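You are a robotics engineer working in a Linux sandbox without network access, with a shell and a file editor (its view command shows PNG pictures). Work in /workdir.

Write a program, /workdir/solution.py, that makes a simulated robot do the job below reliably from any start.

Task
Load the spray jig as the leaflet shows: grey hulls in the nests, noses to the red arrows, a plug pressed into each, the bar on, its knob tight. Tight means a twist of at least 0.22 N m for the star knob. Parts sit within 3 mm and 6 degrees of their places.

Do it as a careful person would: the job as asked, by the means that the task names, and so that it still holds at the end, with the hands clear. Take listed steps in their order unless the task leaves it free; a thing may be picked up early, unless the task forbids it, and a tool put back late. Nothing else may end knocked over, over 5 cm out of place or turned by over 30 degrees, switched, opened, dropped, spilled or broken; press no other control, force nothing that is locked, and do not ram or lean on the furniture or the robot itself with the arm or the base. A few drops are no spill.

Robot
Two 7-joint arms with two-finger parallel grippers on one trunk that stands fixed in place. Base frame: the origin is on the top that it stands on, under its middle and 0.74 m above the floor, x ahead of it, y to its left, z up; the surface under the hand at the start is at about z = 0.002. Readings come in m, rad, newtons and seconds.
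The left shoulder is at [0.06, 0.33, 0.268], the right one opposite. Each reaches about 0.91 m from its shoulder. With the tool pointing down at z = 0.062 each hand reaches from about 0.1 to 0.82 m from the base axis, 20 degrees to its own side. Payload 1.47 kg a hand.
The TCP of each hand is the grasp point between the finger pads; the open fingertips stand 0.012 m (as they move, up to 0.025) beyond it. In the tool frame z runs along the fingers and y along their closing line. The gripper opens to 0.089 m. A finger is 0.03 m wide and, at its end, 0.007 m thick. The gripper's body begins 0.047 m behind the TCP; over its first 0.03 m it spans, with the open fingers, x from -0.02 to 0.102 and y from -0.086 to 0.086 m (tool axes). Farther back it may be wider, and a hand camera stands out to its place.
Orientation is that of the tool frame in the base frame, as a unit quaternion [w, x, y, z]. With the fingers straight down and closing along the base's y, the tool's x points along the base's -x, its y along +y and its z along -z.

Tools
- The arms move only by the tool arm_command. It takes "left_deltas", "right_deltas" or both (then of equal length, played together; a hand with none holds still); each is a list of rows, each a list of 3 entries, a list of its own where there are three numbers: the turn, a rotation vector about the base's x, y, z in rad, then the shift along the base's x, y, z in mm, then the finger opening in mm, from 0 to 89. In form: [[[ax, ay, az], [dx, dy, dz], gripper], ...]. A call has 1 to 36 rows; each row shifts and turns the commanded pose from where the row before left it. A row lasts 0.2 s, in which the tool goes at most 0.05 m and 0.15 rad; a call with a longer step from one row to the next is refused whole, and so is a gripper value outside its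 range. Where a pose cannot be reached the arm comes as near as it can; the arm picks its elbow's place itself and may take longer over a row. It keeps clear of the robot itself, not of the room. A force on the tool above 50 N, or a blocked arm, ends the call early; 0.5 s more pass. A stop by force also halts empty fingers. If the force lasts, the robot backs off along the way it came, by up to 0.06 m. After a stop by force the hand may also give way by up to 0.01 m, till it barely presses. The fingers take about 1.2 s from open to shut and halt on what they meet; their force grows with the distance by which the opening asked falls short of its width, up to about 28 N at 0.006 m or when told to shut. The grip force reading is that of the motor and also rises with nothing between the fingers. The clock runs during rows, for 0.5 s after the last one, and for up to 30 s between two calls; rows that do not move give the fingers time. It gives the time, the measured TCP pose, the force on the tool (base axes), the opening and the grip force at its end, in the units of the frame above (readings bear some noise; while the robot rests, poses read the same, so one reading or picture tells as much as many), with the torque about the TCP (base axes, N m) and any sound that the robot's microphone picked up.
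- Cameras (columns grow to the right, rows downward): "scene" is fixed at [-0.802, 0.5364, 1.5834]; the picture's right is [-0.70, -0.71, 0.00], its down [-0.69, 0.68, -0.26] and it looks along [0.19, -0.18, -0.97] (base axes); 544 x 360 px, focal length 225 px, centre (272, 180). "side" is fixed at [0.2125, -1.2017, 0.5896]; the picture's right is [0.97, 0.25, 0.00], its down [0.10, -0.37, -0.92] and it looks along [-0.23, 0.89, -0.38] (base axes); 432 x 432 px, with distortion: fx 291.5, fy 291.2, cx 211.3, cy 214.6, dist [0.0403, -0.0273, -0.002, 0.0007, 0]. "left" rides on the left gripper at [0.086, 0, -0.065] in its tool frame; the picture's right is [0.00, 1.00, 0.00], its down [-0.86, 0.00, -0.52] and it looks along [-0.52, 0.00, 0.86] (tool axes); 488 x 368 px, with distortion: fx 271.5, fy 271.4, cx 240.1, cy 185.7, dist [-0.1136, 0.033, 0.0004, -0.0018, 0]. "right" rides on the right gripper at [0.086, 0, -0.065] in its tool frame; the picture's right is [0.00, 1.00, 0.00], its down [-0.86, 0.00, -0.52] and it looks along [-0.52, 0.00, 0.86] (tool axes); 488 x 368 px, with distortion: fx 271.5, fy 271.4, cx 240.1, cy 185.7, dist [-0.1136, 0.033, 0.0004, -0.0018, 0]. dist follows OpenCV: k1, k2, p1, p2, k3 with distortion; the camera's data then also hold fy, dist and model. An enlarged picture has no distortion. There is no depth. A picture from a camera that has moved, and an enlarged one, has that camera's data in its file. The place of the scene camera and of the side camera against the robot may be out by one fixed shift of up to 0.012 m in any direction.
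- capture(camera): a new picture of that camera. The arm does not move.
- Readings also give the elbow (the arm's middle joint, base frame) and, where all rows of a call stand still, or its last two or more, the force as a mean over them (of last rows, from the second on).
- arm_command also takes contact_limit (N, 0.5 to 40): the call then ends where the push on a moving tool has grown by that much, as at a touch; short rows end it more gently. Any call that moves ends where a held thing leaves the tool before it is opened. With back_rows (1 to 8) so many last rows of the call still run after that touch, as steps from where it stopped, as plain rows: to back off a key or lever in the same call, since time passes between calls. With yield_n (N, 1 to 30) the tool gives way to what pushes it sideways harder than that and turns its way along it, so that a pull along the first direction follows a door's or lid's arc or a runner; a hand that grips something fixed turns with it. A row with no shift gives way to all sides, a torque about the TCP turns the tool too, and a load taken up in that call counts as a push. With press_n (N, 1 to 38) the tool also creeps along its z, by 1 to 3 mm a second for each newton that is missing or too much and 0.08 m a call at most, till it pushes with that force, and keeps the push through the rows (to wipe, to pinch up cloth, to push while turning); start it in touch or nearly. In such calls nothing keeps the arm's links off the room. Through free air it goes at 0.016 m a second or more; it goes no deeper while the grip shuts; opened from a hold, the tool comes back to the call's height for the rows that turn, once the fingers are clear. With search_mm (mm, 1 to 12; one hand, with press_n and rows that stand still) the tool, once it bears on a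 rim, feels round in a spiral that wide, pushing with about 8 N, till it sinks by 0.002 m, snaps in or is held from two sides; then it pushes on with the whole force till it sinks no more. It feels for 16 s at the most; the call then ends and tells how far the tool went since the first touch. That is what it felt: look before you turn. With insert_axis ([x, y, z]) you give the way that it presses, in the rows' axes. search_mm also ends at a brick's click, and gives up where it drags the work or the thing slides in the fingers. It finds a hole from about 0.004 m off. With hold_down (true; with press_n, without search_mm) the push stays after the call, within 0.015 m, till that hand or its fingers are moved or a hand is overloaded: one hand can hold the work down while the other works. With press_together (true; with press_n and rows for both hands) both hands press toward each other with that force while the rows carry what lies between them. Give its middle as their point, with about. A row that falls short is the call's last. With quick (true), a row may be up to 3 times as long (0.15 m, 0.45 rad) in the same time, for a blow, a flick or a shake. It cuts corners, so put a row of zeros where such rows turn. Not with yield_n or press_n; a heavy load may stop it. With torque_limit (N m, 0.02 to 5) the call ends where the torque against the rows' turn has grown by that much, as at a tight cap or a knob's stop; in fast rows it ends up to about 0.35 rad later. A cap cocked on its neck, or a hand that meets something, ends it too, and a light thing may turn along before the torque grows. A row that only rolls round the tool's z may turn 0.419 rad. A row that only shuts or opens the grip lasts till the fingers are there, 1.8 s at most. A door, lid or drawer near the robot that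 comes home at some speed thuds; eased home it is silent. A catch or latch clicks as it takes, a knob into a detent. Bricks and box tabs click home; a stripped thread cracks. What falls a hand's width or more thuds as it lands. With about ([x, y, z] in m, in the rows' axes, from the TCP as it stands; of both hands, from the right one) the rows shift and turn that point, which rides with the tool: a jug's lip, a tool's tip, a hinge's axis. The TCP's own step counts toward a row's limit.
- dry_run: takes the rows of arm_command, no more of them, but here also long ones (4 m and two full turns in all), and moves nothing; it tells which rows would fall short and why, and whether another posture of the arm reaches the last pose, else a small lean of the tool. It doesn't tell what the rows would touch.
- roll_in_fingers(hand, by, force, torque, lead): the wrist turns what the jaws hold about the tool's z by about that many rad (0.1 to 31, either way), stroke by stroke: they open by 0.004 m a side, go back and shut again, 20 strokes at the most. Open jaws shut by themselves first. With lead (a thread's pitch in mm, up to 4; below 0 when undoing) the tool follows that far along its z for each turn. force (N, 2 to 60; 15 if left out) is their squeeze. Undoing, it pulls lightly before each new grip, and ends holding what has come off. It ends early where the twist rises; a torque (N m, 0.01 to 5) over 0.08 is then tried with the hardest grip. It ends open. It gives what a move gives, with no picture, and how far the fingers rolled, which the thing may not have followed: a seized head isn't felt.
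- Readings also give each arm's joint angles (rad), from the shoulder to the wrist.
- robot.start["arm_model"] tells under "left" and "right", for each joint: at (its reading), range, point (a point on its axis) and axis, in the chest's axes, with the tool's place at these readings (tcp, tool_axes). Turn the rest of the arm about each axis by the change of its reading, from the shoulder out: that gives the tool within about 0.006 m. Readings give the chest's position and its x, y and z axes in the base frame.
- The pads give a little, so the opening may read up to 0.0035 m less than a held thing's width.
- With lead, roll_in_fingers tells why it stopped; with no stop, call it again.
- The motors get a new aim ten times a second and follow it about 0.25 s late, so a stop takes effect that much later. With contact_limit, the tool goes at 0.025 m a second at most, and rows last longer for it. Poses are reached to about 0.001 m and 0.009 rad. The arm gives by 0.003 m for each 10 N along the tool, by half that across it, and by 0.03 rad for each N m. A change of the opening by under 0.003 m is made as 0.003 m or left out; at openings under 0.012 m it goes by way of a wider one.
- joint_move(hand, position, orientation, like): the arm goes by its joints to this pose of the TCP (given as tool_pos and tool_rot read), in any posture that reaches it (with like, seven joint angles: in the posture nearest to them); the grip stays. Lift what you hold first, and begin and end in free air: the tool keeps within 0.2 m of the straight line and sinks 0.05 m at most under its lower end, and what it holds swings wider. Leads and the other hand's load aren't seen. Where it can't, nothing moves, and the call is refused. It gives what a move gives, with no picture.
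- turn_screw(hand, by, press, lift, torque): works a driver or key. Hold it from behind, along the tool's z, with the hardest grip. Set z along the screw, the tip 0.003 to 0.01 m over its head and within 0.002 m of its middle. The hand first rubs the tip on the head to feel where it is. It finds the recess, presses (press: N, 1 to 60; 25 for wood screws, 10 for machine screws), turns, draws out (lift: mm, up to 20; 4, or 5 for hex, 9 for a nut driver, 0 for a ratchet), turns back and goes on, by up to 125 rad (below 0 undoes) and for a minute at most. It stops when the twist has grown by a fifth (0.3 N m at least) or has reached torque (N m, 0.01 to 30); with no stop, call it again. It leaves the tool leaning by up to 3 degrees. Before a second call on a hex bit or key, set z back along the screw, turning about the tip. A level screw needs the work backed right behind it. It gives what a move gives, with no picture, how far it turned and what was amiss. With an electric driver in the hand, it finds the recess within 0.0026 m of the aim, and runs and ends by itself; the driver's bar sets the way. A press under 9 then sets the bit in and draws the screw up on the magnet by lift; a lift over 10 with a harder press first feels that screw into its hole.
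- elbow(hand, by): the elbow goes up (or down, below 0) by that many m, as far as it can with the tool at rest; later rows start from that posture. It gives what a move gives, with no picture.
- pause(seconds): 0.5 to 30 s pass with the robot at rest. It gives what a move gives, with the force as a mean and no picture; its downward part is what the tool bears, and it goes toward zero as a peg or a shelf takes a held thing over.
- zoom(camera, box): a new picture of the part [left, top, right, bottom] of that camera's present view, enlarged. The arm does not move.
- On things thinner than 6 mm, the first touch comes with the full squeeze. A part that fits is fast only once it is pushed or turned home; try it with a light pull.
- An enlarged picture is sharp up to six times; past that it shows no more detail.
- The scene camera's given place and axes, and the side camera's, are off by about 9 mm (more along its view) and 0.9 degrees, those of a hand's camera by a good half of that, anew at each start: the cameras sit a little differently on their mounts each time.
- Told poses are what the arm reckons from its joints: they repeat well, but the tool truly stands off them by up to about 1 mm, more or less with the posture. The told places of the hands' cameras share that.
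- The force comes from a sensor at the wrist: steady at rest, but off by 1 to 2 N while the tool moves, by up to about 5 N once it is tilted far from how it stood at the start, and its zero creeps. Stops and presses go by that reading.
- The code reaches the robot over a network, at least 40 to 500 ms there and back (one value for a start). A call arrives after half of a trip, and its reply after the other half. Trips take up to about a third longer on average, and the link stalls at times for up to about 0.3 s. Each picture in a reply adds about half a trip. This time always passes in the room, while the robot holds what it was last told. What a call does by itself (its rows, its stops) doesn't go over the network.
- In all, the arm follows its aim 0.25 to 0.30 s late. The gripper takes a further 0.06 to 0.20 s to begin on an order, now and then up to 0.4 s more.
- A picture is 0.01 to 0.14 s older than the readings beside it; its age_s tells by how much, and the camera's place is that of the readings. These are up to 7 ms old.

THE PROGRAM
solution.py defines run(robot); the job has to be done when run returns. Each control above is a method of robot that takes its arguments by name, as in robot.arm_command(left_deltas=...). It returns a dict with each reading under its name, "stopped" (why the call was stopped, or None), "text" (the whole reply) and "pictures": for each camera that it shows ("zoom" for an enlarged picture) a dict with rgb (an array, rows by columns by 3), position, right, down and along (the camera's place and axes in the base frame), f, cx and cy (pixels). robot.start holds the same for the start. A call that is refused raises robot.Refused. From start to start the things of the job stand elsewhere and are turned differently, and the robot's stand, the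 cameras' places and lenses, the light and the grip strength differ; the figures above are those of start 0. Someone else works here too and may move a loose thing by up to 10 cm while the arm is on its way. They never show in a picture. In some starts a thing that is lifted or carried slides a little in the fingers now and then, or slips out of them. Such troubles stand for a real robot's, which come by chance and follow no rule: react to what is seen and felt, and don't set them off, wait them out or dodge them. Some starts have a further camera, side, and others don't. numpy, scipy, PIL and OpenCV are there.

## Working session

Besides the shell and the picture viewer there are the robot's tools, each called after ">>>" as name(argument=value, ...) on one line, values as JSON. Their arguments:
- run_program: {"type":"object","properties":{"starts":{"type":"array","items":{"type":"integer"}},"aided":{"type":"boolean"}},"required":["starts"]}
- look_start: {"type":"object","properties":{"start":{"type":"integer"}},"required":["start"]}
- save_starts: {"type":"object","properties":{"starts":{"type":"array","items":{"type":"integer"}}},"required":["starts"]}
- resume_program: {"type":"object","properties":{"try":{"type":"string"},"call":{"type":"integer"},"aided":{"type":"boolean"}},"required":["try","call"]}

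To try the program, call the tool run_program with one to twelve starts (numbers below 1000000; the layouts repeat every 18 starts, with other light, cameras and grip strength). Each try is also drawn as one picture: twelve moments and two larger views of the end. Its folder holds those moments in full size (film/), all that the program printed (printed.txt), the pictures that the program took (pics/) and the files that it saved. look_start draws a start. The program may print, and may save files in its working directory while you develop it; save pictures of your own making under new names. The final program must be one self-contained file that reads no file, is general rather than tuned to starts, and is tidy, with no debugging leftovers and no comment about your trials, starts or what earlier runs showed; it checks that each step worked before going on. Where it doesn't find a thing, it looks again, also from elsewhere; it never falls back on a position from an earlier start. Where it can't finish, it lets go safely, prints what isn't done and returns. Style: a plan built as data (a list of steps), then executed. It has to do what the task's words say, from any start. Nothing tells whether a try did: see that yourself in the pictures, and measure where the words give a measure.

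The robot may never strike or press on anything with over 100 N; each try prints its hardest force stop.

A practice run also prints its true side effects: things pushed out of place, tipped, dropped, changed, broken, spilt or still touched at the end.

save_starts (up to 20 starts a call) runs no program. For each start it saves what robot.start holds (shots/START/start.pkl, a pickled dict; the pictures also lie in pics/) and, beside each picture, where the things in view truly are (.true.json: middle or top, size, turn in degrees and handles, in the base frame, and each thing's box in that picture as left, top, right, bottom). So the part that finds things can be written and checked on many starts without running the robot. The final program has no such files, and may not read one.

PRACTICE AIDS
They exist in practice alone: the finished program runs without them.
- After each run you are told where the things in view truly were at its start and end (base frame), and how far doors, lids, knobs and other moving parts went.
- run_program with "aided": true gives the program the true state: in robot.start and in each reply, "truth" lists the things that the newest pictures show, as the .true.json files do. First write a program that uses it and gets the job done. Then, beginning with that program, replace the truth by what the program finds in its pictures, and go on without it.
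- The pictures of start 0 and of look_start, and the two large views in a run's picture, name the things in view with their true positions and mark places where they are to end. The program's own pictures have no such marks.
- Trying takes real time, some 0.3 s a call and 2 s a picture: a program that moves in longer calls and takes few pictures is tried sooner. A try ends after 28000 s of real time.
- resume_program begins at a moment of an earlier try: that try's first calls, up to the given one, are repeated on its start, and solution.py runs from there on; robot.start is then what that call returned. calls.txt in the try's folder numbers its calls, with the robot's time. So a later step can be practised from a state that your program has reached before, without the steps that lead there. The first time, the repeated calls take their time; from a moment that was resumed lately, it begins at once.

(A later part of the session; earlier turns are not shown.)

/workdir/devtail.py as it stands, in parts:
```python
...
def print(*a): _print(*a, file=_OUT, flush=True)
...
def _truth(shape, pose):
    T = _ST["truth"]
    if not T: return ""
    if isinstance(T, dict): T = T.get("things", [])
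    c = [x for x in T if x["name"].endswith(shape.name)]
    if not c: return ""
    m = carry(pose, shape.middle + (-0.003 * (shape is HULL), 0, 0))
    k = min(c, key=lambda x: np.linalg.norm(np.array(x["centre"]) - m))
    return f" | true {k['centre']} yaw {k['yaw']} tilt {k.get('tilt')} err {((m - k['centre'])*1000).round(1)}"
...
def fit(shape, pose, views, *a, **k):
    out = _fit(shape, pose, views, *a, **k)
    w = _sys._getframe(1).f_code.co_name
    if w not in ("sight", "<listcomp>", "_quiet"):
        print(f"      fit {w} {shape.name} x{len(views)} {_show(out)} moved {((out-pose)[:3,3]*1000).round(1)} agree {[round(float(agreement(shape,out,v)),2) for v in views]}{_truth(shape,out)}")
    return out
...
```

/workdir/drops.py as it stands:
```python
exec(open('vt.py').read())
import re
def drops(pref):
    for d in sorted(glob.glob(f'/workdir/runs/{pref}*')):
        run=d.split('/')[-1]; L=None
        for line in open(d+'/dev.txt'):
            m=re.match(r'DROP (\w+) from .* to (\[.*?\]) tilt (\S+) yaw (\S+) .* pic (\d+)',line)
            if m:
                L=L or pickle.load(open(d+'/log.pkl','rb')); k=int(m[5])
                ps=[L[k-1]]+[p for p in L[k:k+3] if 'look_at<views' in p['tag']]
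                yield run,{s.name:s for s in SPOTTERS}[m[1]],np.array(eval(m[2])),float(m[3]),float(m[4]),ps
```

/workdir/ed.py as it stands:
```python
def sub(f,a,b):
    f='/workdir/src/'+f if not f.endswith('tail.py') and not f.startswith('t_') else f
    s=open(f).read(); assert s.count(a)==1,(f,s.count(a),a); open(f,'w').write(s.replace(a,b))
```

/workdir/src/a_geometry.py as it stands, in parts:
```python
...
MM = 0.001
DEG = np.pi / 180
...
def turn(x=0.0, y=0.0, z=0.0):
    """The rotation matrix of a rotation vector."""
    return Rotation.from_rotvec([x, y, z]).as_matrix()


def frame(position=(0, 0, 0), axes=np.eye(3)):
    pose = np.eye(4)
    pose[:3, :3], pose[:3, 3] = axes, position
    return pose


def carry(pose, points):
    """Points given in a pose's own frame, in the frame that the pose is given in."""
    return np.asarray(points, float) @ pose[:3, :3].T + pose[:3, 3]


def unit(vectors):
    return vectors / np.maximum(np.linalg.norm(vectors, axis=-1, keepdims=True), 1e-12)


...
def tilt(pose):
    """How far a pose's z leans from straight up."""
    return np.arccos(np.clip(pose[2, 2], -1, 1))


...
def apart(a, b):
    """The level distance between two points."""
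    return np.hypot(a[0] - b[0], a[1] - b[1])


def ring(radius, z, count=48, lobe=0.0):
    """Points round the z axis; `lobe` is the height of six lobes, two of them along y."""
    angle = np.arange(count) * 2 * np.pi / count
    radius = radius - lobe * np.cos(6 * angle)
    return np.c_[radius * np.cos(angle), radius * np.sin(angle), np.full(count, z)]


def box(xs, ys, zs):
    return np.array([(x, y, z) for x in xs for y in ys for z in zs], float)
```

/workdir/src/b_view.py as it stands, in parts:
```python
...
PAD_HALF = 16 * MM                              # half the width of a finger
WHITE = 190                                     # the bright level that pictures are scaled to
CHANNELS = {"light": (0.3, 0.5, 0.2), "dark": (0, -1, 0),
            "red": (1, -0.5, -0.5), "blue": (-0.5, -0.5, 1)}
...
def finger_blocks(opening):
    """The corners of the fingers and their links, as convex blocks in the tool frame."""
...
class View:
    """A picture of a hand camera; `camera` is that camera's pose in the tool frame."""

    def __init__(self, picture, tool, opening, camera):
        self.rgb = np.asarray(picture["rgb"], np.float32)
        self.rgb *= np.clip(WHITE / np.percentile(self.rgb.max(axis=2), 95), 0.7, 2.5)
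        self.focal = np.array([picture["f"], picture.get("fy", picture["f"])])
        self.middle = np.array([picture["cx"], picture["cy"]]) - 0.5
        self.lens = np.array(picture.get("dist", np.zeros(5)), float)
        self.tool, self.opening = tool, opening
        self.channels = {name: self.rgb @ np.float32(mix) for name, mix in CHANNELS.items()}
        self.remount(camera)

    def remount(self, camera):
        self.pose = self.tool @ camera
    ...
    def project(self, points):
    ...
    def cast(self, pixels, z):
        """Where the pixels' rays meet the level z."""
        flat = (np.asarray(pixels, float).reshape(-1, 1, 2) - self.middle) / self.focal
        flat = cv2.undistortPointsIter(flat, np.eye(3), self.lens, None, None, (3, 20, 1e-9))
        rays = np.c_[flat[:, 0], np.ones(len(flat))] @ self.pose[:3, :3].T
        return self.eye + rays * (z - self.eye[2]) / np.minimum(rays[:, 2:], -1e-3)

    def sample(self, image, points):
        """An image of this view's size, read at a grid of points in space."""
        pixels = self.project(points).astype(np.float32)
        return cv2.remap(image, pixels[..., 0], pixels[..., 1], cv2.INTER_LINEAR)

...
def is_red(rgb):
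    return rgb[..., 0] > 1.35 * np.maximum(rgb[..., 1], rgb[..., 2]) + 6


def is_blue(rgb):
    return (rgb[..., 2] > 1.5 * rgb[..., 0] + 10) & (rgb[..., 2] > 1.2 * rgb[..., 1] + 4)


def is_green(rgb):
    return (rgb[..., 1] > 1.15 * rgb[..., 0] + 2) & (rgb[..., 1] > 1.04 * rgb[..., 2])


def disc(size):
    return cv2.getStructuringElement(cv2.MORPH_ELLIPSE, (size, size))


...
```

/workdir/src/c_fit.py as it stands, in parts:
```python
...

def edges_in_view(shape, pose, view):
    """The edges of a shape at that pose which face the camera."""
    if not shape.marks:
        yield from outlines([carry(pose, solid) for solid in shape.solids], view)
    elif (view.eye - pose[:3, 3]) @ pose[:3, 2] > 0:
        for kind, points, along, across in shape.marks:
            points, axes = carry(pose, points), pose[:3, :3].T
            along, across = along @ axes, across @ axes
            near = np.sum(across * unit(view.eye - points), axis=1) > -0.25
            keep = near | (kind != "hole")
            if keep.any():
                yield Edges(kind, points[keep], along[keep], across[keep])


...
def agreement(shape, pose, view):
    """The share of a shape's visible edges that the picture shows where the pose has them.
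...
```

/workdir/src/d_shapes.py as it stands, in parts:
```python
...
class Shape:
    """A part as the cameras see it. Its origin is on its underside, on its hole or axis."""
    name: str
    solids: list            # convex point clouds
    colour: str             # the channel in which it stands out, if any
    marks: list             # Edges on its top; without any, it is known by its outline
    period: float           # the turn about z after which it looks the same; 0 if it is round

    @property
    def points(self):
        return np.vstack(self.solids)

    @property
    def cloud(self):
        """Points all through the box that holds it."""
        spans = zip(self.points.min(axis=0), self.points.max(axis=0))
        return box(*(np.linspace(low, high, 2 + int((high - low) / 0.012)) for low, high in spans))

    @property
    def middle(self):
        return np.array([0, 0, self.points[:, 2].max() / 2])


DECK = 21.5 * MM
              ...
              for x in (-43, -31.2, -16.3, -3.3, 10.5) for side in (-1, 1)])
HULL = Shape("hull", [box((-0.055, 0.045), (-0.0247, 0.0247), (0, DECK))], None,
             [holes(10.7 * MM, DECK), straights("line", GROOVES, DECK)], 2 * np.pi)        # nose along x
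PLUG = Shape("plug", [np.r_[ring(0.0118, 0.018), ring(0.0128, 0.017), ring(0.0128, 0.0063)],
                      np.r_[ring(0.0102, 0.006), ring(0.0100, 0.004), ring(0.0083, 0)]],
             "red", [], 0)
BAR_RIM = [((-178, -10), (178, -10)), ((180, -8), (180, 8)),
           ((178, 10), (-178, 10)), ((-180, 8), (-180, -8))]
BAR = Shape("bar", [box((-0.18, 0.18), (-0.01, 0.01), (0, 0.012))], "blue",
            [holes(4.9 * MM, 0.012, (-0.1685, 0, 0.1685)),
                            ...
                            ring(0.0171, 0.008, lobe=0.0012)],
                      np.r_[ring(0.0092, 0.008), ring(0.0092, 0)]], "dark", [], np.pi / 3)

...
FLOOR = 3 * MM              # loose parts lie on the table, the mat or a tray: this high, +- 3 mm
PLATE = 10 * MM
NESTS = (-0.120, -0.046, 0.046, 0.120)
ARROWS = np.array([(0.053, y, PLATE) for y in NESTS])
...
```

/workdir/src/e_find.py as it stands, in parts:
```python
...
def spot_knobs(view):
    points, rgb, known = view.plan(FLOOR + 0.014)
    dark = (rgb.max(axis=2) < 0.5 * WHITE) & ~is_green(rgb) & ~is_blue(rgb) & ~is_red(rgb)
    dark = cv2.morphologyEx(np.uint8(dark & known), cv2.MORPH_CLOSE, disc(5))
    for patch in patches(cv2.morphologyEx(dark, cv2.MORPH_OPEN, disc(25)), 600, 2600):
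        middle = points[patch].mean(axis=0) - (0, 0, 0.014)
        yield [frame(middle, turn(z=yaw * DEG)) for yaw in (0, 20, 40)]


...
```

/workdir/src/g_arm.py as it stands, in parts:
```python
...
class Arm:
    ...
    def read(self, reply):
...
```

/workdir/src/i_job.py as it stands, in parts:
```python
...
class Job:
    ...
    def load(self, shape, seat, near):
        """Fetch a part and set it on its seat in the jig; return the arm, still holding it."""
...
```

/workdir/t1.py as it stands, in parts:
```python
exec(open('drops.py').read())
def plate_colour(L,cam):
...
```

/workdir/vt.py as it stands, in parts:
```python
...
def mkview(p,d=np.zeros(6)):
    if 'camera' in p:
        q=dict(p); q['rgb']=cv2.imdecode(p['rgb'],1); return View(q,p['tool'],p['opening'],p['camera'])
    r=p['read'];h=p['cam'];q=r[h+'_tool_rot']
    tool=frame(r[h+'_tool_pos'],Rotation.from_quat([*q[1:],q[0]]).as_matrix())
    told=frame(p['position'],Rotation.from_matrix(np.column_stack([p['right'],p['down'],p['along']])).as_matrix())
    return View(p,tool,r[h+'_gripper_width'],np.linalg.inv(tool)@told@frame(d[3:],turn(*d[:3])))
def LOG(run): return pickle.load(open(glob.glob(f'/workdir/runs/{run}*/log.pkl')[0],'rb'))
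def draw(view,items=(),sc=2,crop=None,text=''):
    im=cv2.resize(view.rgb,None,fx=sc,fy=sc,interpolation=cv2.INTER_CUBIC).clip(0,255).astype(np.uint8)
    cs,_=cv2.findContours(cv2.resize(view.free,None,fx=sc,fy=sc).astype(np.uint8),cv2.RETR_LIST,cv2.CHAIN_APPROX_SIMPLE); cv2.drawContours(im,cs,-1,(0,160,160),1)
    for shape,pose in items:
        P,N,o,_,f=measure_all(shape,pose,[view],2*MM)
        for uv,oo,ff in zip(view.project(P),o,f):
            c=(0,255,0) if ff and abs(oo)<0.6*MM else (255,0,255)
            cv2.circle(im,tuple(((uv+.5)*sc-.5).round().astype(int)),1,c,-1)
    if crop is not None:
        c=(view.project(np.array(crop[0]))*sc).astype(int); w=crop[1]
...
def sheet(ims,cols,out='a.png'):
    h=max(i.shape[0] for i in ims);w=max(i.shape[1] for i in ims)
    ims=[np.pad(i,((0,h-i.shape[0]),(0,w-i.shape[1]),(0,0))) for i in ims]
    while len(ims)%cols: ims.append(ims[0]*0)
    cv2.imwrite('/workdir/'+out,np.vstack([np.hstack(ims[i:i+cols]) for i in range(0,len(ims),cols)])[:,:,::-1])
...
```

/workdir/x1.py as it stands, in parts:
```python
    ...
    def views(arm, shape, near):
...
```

View /workdir/a.png

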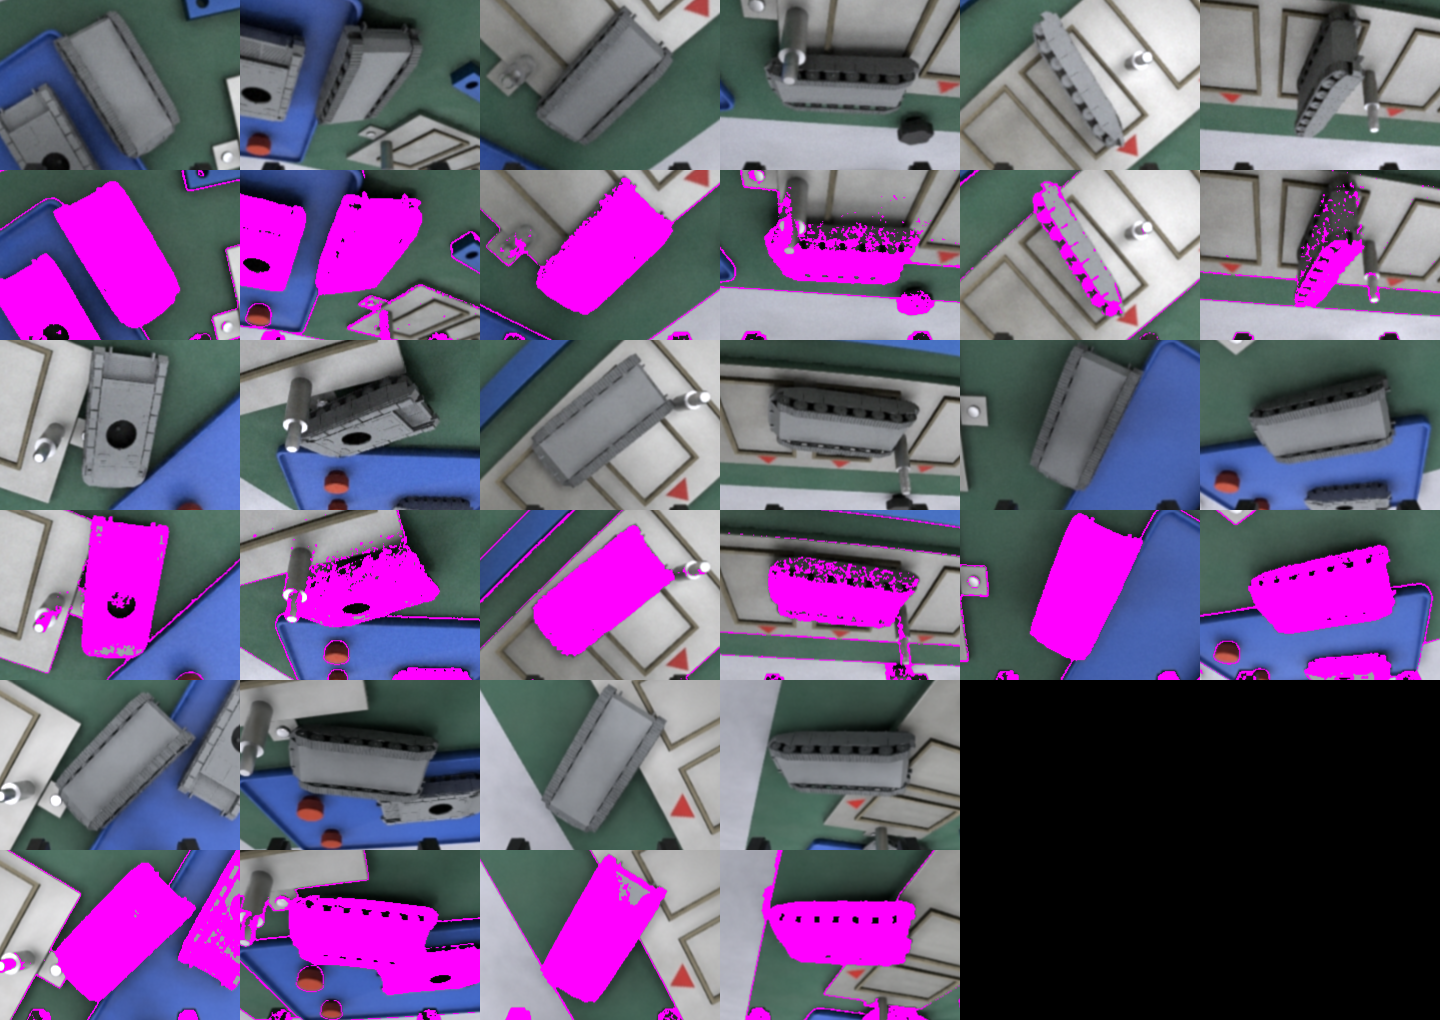

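```bash
cd /workdir; cp -r src old/src_v2; python3 - <<'E'
from ed import sub
# ---- view: fixed gain, cover()
sub('b_view.py','''    """A picture of a hand camera; `camera` is that camera's pose in the tool frame."""

    def __init__(self, picture, tool, opening, camera):
        self.rgb = np.asarray(picture["rgb"], np.float32)
        self.rgb *= np.clip(WHITE / np.percentile(self.rgb.max(axis=2), 95), 0.7, 2.5)
''','''    """A picture of a hand camera, with that camera's pose in the tool frame and its gains."""

    def __init__(self, picture, tool, opening, camera, gains):
        self.rgb = np.float32(picture["rgb"] * gains)
''')
sub('b_view.py','''    @property
    def free(self):
        """1 where the picture shows the room, 0 at its border and on the hand's fingers."""
        if self._free is None:
            self._free = np.zeros(self.rgb.shape[:2], np.float32)
            self._free[2:-2, 2:-2] = 1
            for block in finger_blocks(self.opening):
                corners = self.project(carry(self.tool, block)).round().astype(np.int32)
                cv2.fillConvexPoly(self._free, cv2.convexHull(corners), 0)
        return self._free
''','''    def cover(self, pose, solids):
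        """A mask of the pixels that convex solids at a pose cover."""
        mask = np.zeros(self.rgb.shape[:2], np.uint8)
        for solid in solids:
            corners = np.clip(self.project(carry(pose, solid)), -2000, 2000)
            cv2.fillConvexPoly(mask, cv2.convexHull(np.int32(16 * corners)), 1, shift=4)
        return mask

    @property
    def free(self):
        """1 where the picture shows the room, 0 at its border and on the hand's fingers."""
        if self._free is None:
            fingers = self.cover(self.tool, finger_blocks(self.opening))
            self._free = np.float32(np.pad(1 - fingers[2:-2, 2:-2], 2))
        return self._free
''')
sub('b_view.py','''WHITE = 190                                     # the bright level that pictures are scaled to
''','''CREAM = np.array([182.0, 178.0, 170.0])         # pictures are scaled to give the jig this colour
''')
sub('b_view.py','''def disc(size):''','''def is_plain(rgb):
    return ~(is_red(rgb) | is_green(rgb) | is_blue(rgb))


def is_black(rgb):
    return is_plain(rgb) & (rgb.max(axis=-1) < 95)


def is_grey(rgb):
    """Primer is darker than the table and cooler than the jig, also where that is in shadow."""
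    red, green, blue = np.moveaxis(rgb / CREAM, -1, 0)
    return is_plain(rgb) & ((green < 0.3) | (green < 0.9) & (blue > 1.025 * red))


def disc(size):''')
sub('e_find.py','''    dark = (rgb.max(axis=2) < 0.5 * WHITE) & ~is_green(rgb) & ~is_blue(rgb) & ~is_red(rgb)
    dark = cv2.morphologyEx(np.uint8(dark & known), cv2.MORPH_CLOSE, disc(5))''','''    dark = cv2.morphologyEx(np.uint8(is_black(rgb) & known), cv2.MORPH_CLOSE, disc(5))''')
sub('d_shapes.py','''    colour: str             # the channel in which it stands out, if any
''','''    tint: object            # tells which pixels have its colour
    colour: str             # the channel in which its outline stands out, if any
''')
sub('d_shapes.py','''(0, DECK))], None,''','''(0, DECK))], is_grey, None,''')
sub('d_shapes.py','''             "red", [], 0)''','''             is_red, "red", [], 0)''')
sub('d_shapes.py','''BAR = Shape("bar", [box((-0.18, 0.18), (-0.01, 0.01), (0, 0.012))], "blue",''','''BAR = Shape("bar", [box((x, x + 0.06), (-0.01, 0.01), (0, 0.012)) for x in np.linspace(-0.18, 0.12, 6)],
            is_blue, "blue",''')
sub('d_shapes.py','''ring(0.0092, 0)]], "dark",''','''ring(0.0092, 0)]], is_black, "dark",''')
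s=open('vt.py').read()
s=s.replace("return View(q,p['tool'],p['opening'],p['camera'])","return View(q,p['tool'],p['opening'],p['camera'],p['gains'])")
s=s.replace("def LOG(run): return pickle.load(open(glob.glob(f'/workdir/runs/{run}*/log.pkl')[0],'rb'))","""def LOG(run):
    L=pickle.load(open(glob.glob(f'/workdir/runs/{run}*/log.pkl')[0],'rb'))
    if 'gains' not in L[0]:
        for cam in ('left','right'):
            ps=[p for p in L if p['cam']==cam]; jig=[q['jig'] for q in L if q['cam']==cam and q['jig'] is not None]
            if not jig: continue
            ps[0]['gains']=np.ones(3); v=mkview(ps[0])
            g=CREAM/np.median(v.sample(v.rgb,carry(jig[0],box(np.linspace(-0.03,0.03,5),NESTS,[PLATE]))[None])[0],axis=0)
            for p in ps: p['gains']=g
    return L""")
open('vt.py','w').write(s)
s=open('drops.py').read().replace("pickle.load(open(d+'/log.pkl','rb'))","LOG(run)"); open('drops.py','w').write(s)
E
cat > src/e_tumbled.py <<'E'
# ---------------------------------------------------------------- parts that lie anyhow

def evidence(shape, view, others):
    """An image that is 1 where a view has a part's colour and -1 where not. It is 0 where the
    fingers hide the room, and where one of the others, each (pose, solids), gives that colour."""
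    image = np.where(shape.tint(cv2.GaussianBlur(view.rgb, (0, 0), 0.7)), 1, -1) * view.free
    for other in others:
        image[(cv2.dilate(view.cover(*other), disc(5)) > 0) & (image > 0)] = 0
    return np.float32(image)


def spot_blobs(shape, view, image):
    """Rough poses wherever such an image has a patch of about the part's size, clearest first."""
    points, _, _ = view.plan(FLOOR + 0.015, 2 * MM)
    plan = view.sample(image, points)
    length, width, height = shape.size
    steps = np.arange(-length / 2 - 0.02, length / 2 + 0.021, 2 * MM)
    yaws = np.arange(0, np.pi, 0.012 / length) if length > 2 * width else [0]
    scores = []
    for yaw in yaws:
        x, y, _ = abs(box(steps, steps, [0])[:, [1, 0, 2]] @ turn(z=yaw)).T
        core = (x < 0.42 * length) & (y < 0.35 * (width + height) / 2)
        around = (x < length / 2 + 0.016) & (y < width / 2 + 0.016) & (y > width / 2 + 0.006)
        kernel = (core / core.sum() - 0.5 * around / around.sum()).reshape(len(steps), -1)
        scores.append(cv2.filter2D(plan, -1, kernel, borderType=cv2.BORDER_CONSTANT))
    best = np.max(scores, axis=0)
    while best.max() > 0.6:
        peak = np.unravel_index(best.argmax(), best.shape)
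        yaw = yaws[np.argmax([score[peak] for score in scores])]
        yield frame(points[peak], turn(z=yaw)) @ frame(-shape.middle)
        x, y, _ = np.moveaxis(abs((points - points[peak]) @ turn(z=yaw)), -1, 0)
        best[(x < 0.7 * length) & (y < 0.5 * width + 0.008)] = 0


def tally(shape, pose, views, images):
    """The sum of the evidence within a part's silhouettes, and their area."""
    masks = [view.cover(pose, shape.solids) for view in views]
    areas = [cv2.countNonZero(mask) for mask in masks]
    return np.dot([cv2.mean(*pair)[0] for pair in zip(images, masks)], areas), sum(areas)


def climb(shape, pose, score, freedoms):
    """Shift and turn a part about its middle for as long as that raises a score."""
    levers = np.r_[1, 1, 1, np.hypot(*(np.roll(shape.size, k) for k in (1, 2))) / 2]
    best = score(pose)
    for step in (4 * MM, 2 * MM, 1 * MM):
        moves = [sign * step * row for row in np.diag(1 / levers)[:freedoms] for sign in (1, -1)]
        moves = [shape.about_middle(turn(*move[3:])) @ frame(move[:3]) for move in moves]
        before = -np.inf
        while best > before:
            before = best
            for move in moves:
                if (value := score(pose @ move)) > best:
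                    best, pose = value, pose @ move
    return pose


def tumbled(shape, slack):
    """The slack for fitting a part that lies anyhow, along and about its own axes."""
    return *[slack] * 3, *(2 * slack / shape.size[[1, 0, 0]] * (1, 1, bool(shape.period)))


def resolve(shape, rough, views, images):
    """The pose of a part that the first view shows at a rough one, and how well it fills it."""
    def score(pose):
        return tally(shape, pose, views, images)[0]

    def merit(pose):
        marked = [agreement(shape, pose, view) - 0.45 for view in views if faces(pose, view)]
        return score(pose) / area + (sum(marked) / len(views) if shape is HULL else 0)

    middle = carry(rough, shape.middle)
    along = [frame(views[0].cast(views[0].project(middle), z)[0] - middle) @ rough
             for z in np.arange(0.008, 0.07, 0.005)]
    pose = climb(shape, max(along, key=score), score, 3)
    area = tally(shape, pose, views, images)[1]
    pitch = np.arcsin(min(0.02 / shape.size[0], 1)) * (1.2 if shape.marks else 1.7)
    poses = [pose @ shape.about_middle(turn(x=roll * DEG) @ turn(y=share * pitch))
             for roll in range(0, 180 if shape.marks else 360, 30) for share in (-1, -0.5, 0, 0.5, 1)]
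    poses = [climb(shape, pose, score, 6) for pose in sorted(poses, key=score)[-16:]]
    poses = sorted(poses, key=score)[-3:]
    if shape.marks:
        flips = [shape.about_middle(np.diag(signs)) for signs in ((1, 1, 1), (-1, -1, 1), (1, -1, -1), (-1, 1, -1))]
        poses = [pose @ flip for pose in poses for flip in flips]
    for _ in range(2):
        poses = [fit(shape, pose, views, tumbled(shape, 3 * MM), pose[:3, :3], 5 * MM) for pose in poses]
    pose = max(poses, key=merit)
    return pose, score(pose) / area
E
python3 - <<'E'
from ed import sub
sub('d_shapes.py','''    @property
    def middle(self):
        return np.array([0, 0, self.points[:, 2].max() / 2])
''','''    @property
    def size(self):
        return np.ptp(self.points, axis=0)

    @property
    def middle(self):
        return self.points.min(axis=0) + self.size / 2

    def about_middle(self, axes):
        """The change of pose that turns it about its middle."""
        return frame(self.middle, axes) @ frame(-self.middle)
''')
sub('c_fit.py','''def edges_in_view(shape, pose, view):''','''def faces(pose, view):
    """Whether a part at that pose has its top toward the camera."""
    return unit(view.eye - pose[:3, 3]) @ pose[:3, 2] > 0.3


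def edges_in_view(shape, pose, view):''')
sub('c_fit.py','''    elif (view.eye - pose[:3, 3]) @ pose[:3, 2] > 0:''','''    elif faces(pose, view):''')
E
sed -i 's/shape.middle + (-0.003 \* (shape is HULL), 0, 0)/shape.middle + (0.001 * (shape is HULL), 0, 0)/' devtail.py
cat > t_tum.py <<'E'
exec(open('drops.py').read())
import sys,time
which=sys.argv[1]; ims=[]
for pref in ('025','026'):
  for run,shape,c,t,yaw,ps in drops(pref):
    if shape.name!=which: continue
    t0=time.process_time()
    vs=[mkview(p) for p in ps]; jig=ps[0]['jig']
    oth=[]
    if shape is PLUG: oth=[(jig@frame(a),[ring(0.012,0,8)]) for a in ARROWS]
    ev=[evidence(shape,v,oth) for v in vs]
    bl=list(spot_blobs(shape,vs[0],ev[0]))
    d=[apart(vs[0].cast(vs[0].project(carry(b,shape.middle)),c[2])[0],c) for b in bl]
    ntrue=sum(x['name'].endswith(shape.name) for x in ps[0]['truth'])
    if not bl or min(d)>0.04: print(run,which,t,'NO BLOB',np.round(d,3)); continue
    k=int(np.argmin(d))
    use=[0,2,3] if len(vs)==4 else list(range(len(vs)))
    pose,fill=resolve(shape,bl[k],[vs[i] for i in use],[ev[i] for i in use])
    print(run,which,f"true tilt {t:4.0f} z {c[2]*1000:.0f} | est {tilt(pose)/DEG:4.0f} err {((carry(pose,shape.middle)-c)*1000).round(1)} fill {fill:.2f} agree {[round(float(agreement(shape,pose,vs[i])),2) for i in use]} blob {k}/{len(bl)} of {ntrue} d {d[k]*1000:.0f} cpu {time.process_time()-t0:.1f}")
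    for i in use[1:]:
        v=vs[i]; im=draw(v,[],sc=2); cs,_=cv2.findContours(cv2.resize(v.cover(pose,shape.solids),None,fx=2,fy=2),cv2.RETR_LIST,cv2.CHAIN_APPROX_SIMPLE); cv2.drawContours(im,cs,-1,(255,255,0),1)
        cc=v.project(c)*2; w={'hull':340,'bar':700}.get(which,150); im=cv2.resize(cv2.getRectSubPix(im,(w,w),(float(cc[0]),float(cc[1]))),(170,170),interpolation=cv2.INTER_AREA); cv2.putText(im,f"{run[-2:]} {t:.0f}>{tilt(pose)/DEG:.0f}",(3,14),0,0.45,(255,255,0),1); ims.append(im)
sheet(ims,8,f'a_{which}.png')
E
(python3 t_tum.py plug > o1.txt 2>&1 &  python3 t_tum.py knob > o2.txt 2>&1; wait); cat o1.txt o2.txt
```

```text
025_start2 plug true tilt   22 z 37 | est   24 err [0.9 0.  0.9] fill 0.75 agree [0.84, 0.74, 0.89] blob 0/1 of 4 d 1 cpu 1.2
025_start2 plug true tilt  148 z 40 | est  146 err [ 0.9  1.1 -0.4] fill 0.88 agree [0.87, 0.66, 0.89] blob 1/2 of 4 d 3 cpu 1.2
025_start2 plug true tilt  180 z 15 | est   85 err [ 1.8 -0.5 -1.9] fill 0.70 agree [0.64, 0.71, 0.48] blob 1/2 of 4 d 2 cpu 1.2
025_start3 plug true tilt    0 z 34 | est   54 err [-1.   1.6  3. ] fill 0.63 agree [0.8, 0.57, 0.48] blob 0/1 of 4 d 1 cpu 1.2
025_start3 plug true tilt  180 z 15 | est   81 err [ 1.2  0.2 -2.7] fill 0.74 agree [0.49, 0.76, 0.51] blob 0/1 of 4 d 1 cpu 1.2
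025_start3 plug true tilt   14 z 20 | est  123 err [1.9 0.7 3.8] fill 0.65 agree [0.77, 0.67, 0.2] blob 1/2 of 4 d 2 cpu 1.2
025_start3 plug true tilt    0 z 11 | est    3 err [ 0.7  0.5 -0.4] fill 0.92 agree [0.74, 0.98, 0.99] blob 2/3 of 4 d 3 cpu 1.2
025_start4 plug true tilt   51 z 38 | est   51 err [1.  0.7 0.6] fill 0.65 agree [1.0, 0.78, 0.99] blob 0/1 of 4 d 2 cpu 1.2
025_start4 plug true tilt    0 z 11 | est    2 err [0.6 0.  0.1] fill 0.89 agree [1.0, 0.89, 0.93] blob 0/2 of 4 d 4 cpu 1.2
025_start4 plug true tilt  180 z 15 | est   98 err [ 1.9  0.9 -2.6] fill 0.75 agree [0.79, 0.65, 0.77] blob 1/2 of 4 d 2 cpu 1.1
025_start4 plug true tilt   90 z 14 | est   62 err [ 2.4 -0.2 -0.9] fill 0.76 agree [0.28, 0.79, 0.52] blob 1/2 of 4 d 2 cpu 1.1
025_start6 plug true tilt  180 z 15 | est   62 err [ 2.4 -0.6 -3.4] fill 0.70 agree [0.53, 0.34, 0.77] blob 1/2 of 4 d 4 cpu 1.2
025_start6 plug true tilt   37 z 16 | est   36 err [1.4 0.2 0. ] fill 0.87 agree [0.96, 0.84, 0.73] blob 0/1 of 4 d 3 cpu 1.2
025_start6 plug true tilt    0 z 34 | est    1 err [ 0.4 -0.3  1.1] fill 0.67 agree [1.0, 0.83, 0.78] blob 0/1 of 4 d 2 cpu 1.2
025_start6 plug true tilt  180 z 11 | est   20 err [ 1.   0.1 -3.4] fill 0.84 agree [0.67, 0.48, 0.78] blob 1/3 of 4 d 3 cpu 1.2
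025_start7 plug true tilt  180 z 40 | est   32 err [-1.  -0.2 -4. ] fill 0.93 agree [0.79, 0.63, 0.85] blob 0/1 of 4 d 1 cpu 1.3
025_start7 plug true tilt   28 z 37 | est   28 err [ 0.3 -0.   0.1] fill 0.86 agree [0.96, 0.8, 0.94] blob 0/2 of 4 d 0 cpu 1.2
025_start7 plug true tilt   60 z 18 | est   60 err [-0.9  0.7 -0.2] fill 0.59 agree [1.0, 0.89, 0.89] blob 1/2 of 4 d 3 cpu 1.2
025_start8 plug true tilt  180 z 11 | est   72 err [-0.8  1.2 -3.3] fill 0.86 agree [0.78, 0.61, 0.61] blob 0/1 of 4 d 2 cpu 1.2
025_start8 plug true tilt   32 z 38 | est   33 err [ 0.6 -0.7 -0.5] fill 0.77 agree [0.97, 0.85, 0.97] blob 0/2 of 4 d 3 cpu 1.2
025_start8 plug true tilt  178 z 40 | est  100 err [-1.4 -1.8 -1. ] fill 0.93 agree [0.72, 0.64, 0.83] blob 1/4 of 4 d 3 cpu 1.2
025_start8 plug true tilt  180 z 15 | est   68 err [ 0.3 -1.7 -2.7] fill 0.78 agree [0.75, 0.59, 0.51] blob 1/3 of 4 d 2 cpu 1.1
025_start3 knob true tilt    0 z 12 | est    5 err [-0.2 -1.1  0.4] fill 0.88 agree [0.23, 0.62, 0.65] blob 0/18 of 1 d 3 cpu 1.4
025_start4 knob true tilt   51 z 24 | est   51 err [ 0.9  0.8 -0.9] fill 0.93 agree [0.84, 0.78, 0.32] blob 0/11 of 1 d 4 cpu 1.3
025_start6 knob true tilt   51 z 14 | est   50 err [ 0.6 -0.4  0.4] fill 0.81 agree [0.88, 0.76, 0.92] blob 0/17 of 1 d 1 cpu 1.4
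025_start7 knob true tilt  136 z 28 | est  149 err [0.1 0.9 1.6] fill 0.81 agree [0.65, 0.85, 0.5] blob 0/17 of 1 d 6 cpu 1.4
025_start8 knob true tilt    0 z 12 | est    3 err [ 0.5  0.2 -0.2] fill 0.90 agree [0.4, 0.83, 0.88] blob 0/17 of 1 d 1 cpu 1.3
026_start12 knob true tilt  180 z 11 | est    6 err [-0.3 -0.4 -5.9] fill 0.90 agree [1.0, 0.68, 0.79] blob 0/19 of 1 d 2 cpu 1.4
026_start9 knob true tilt  180 z 11 | est   95 err [-15.8 -44.2 167.1] fill 3.25 agree [0.15, 0.46, 0.0] blob 0/47 of 1 d 2 cpu 1.8
```

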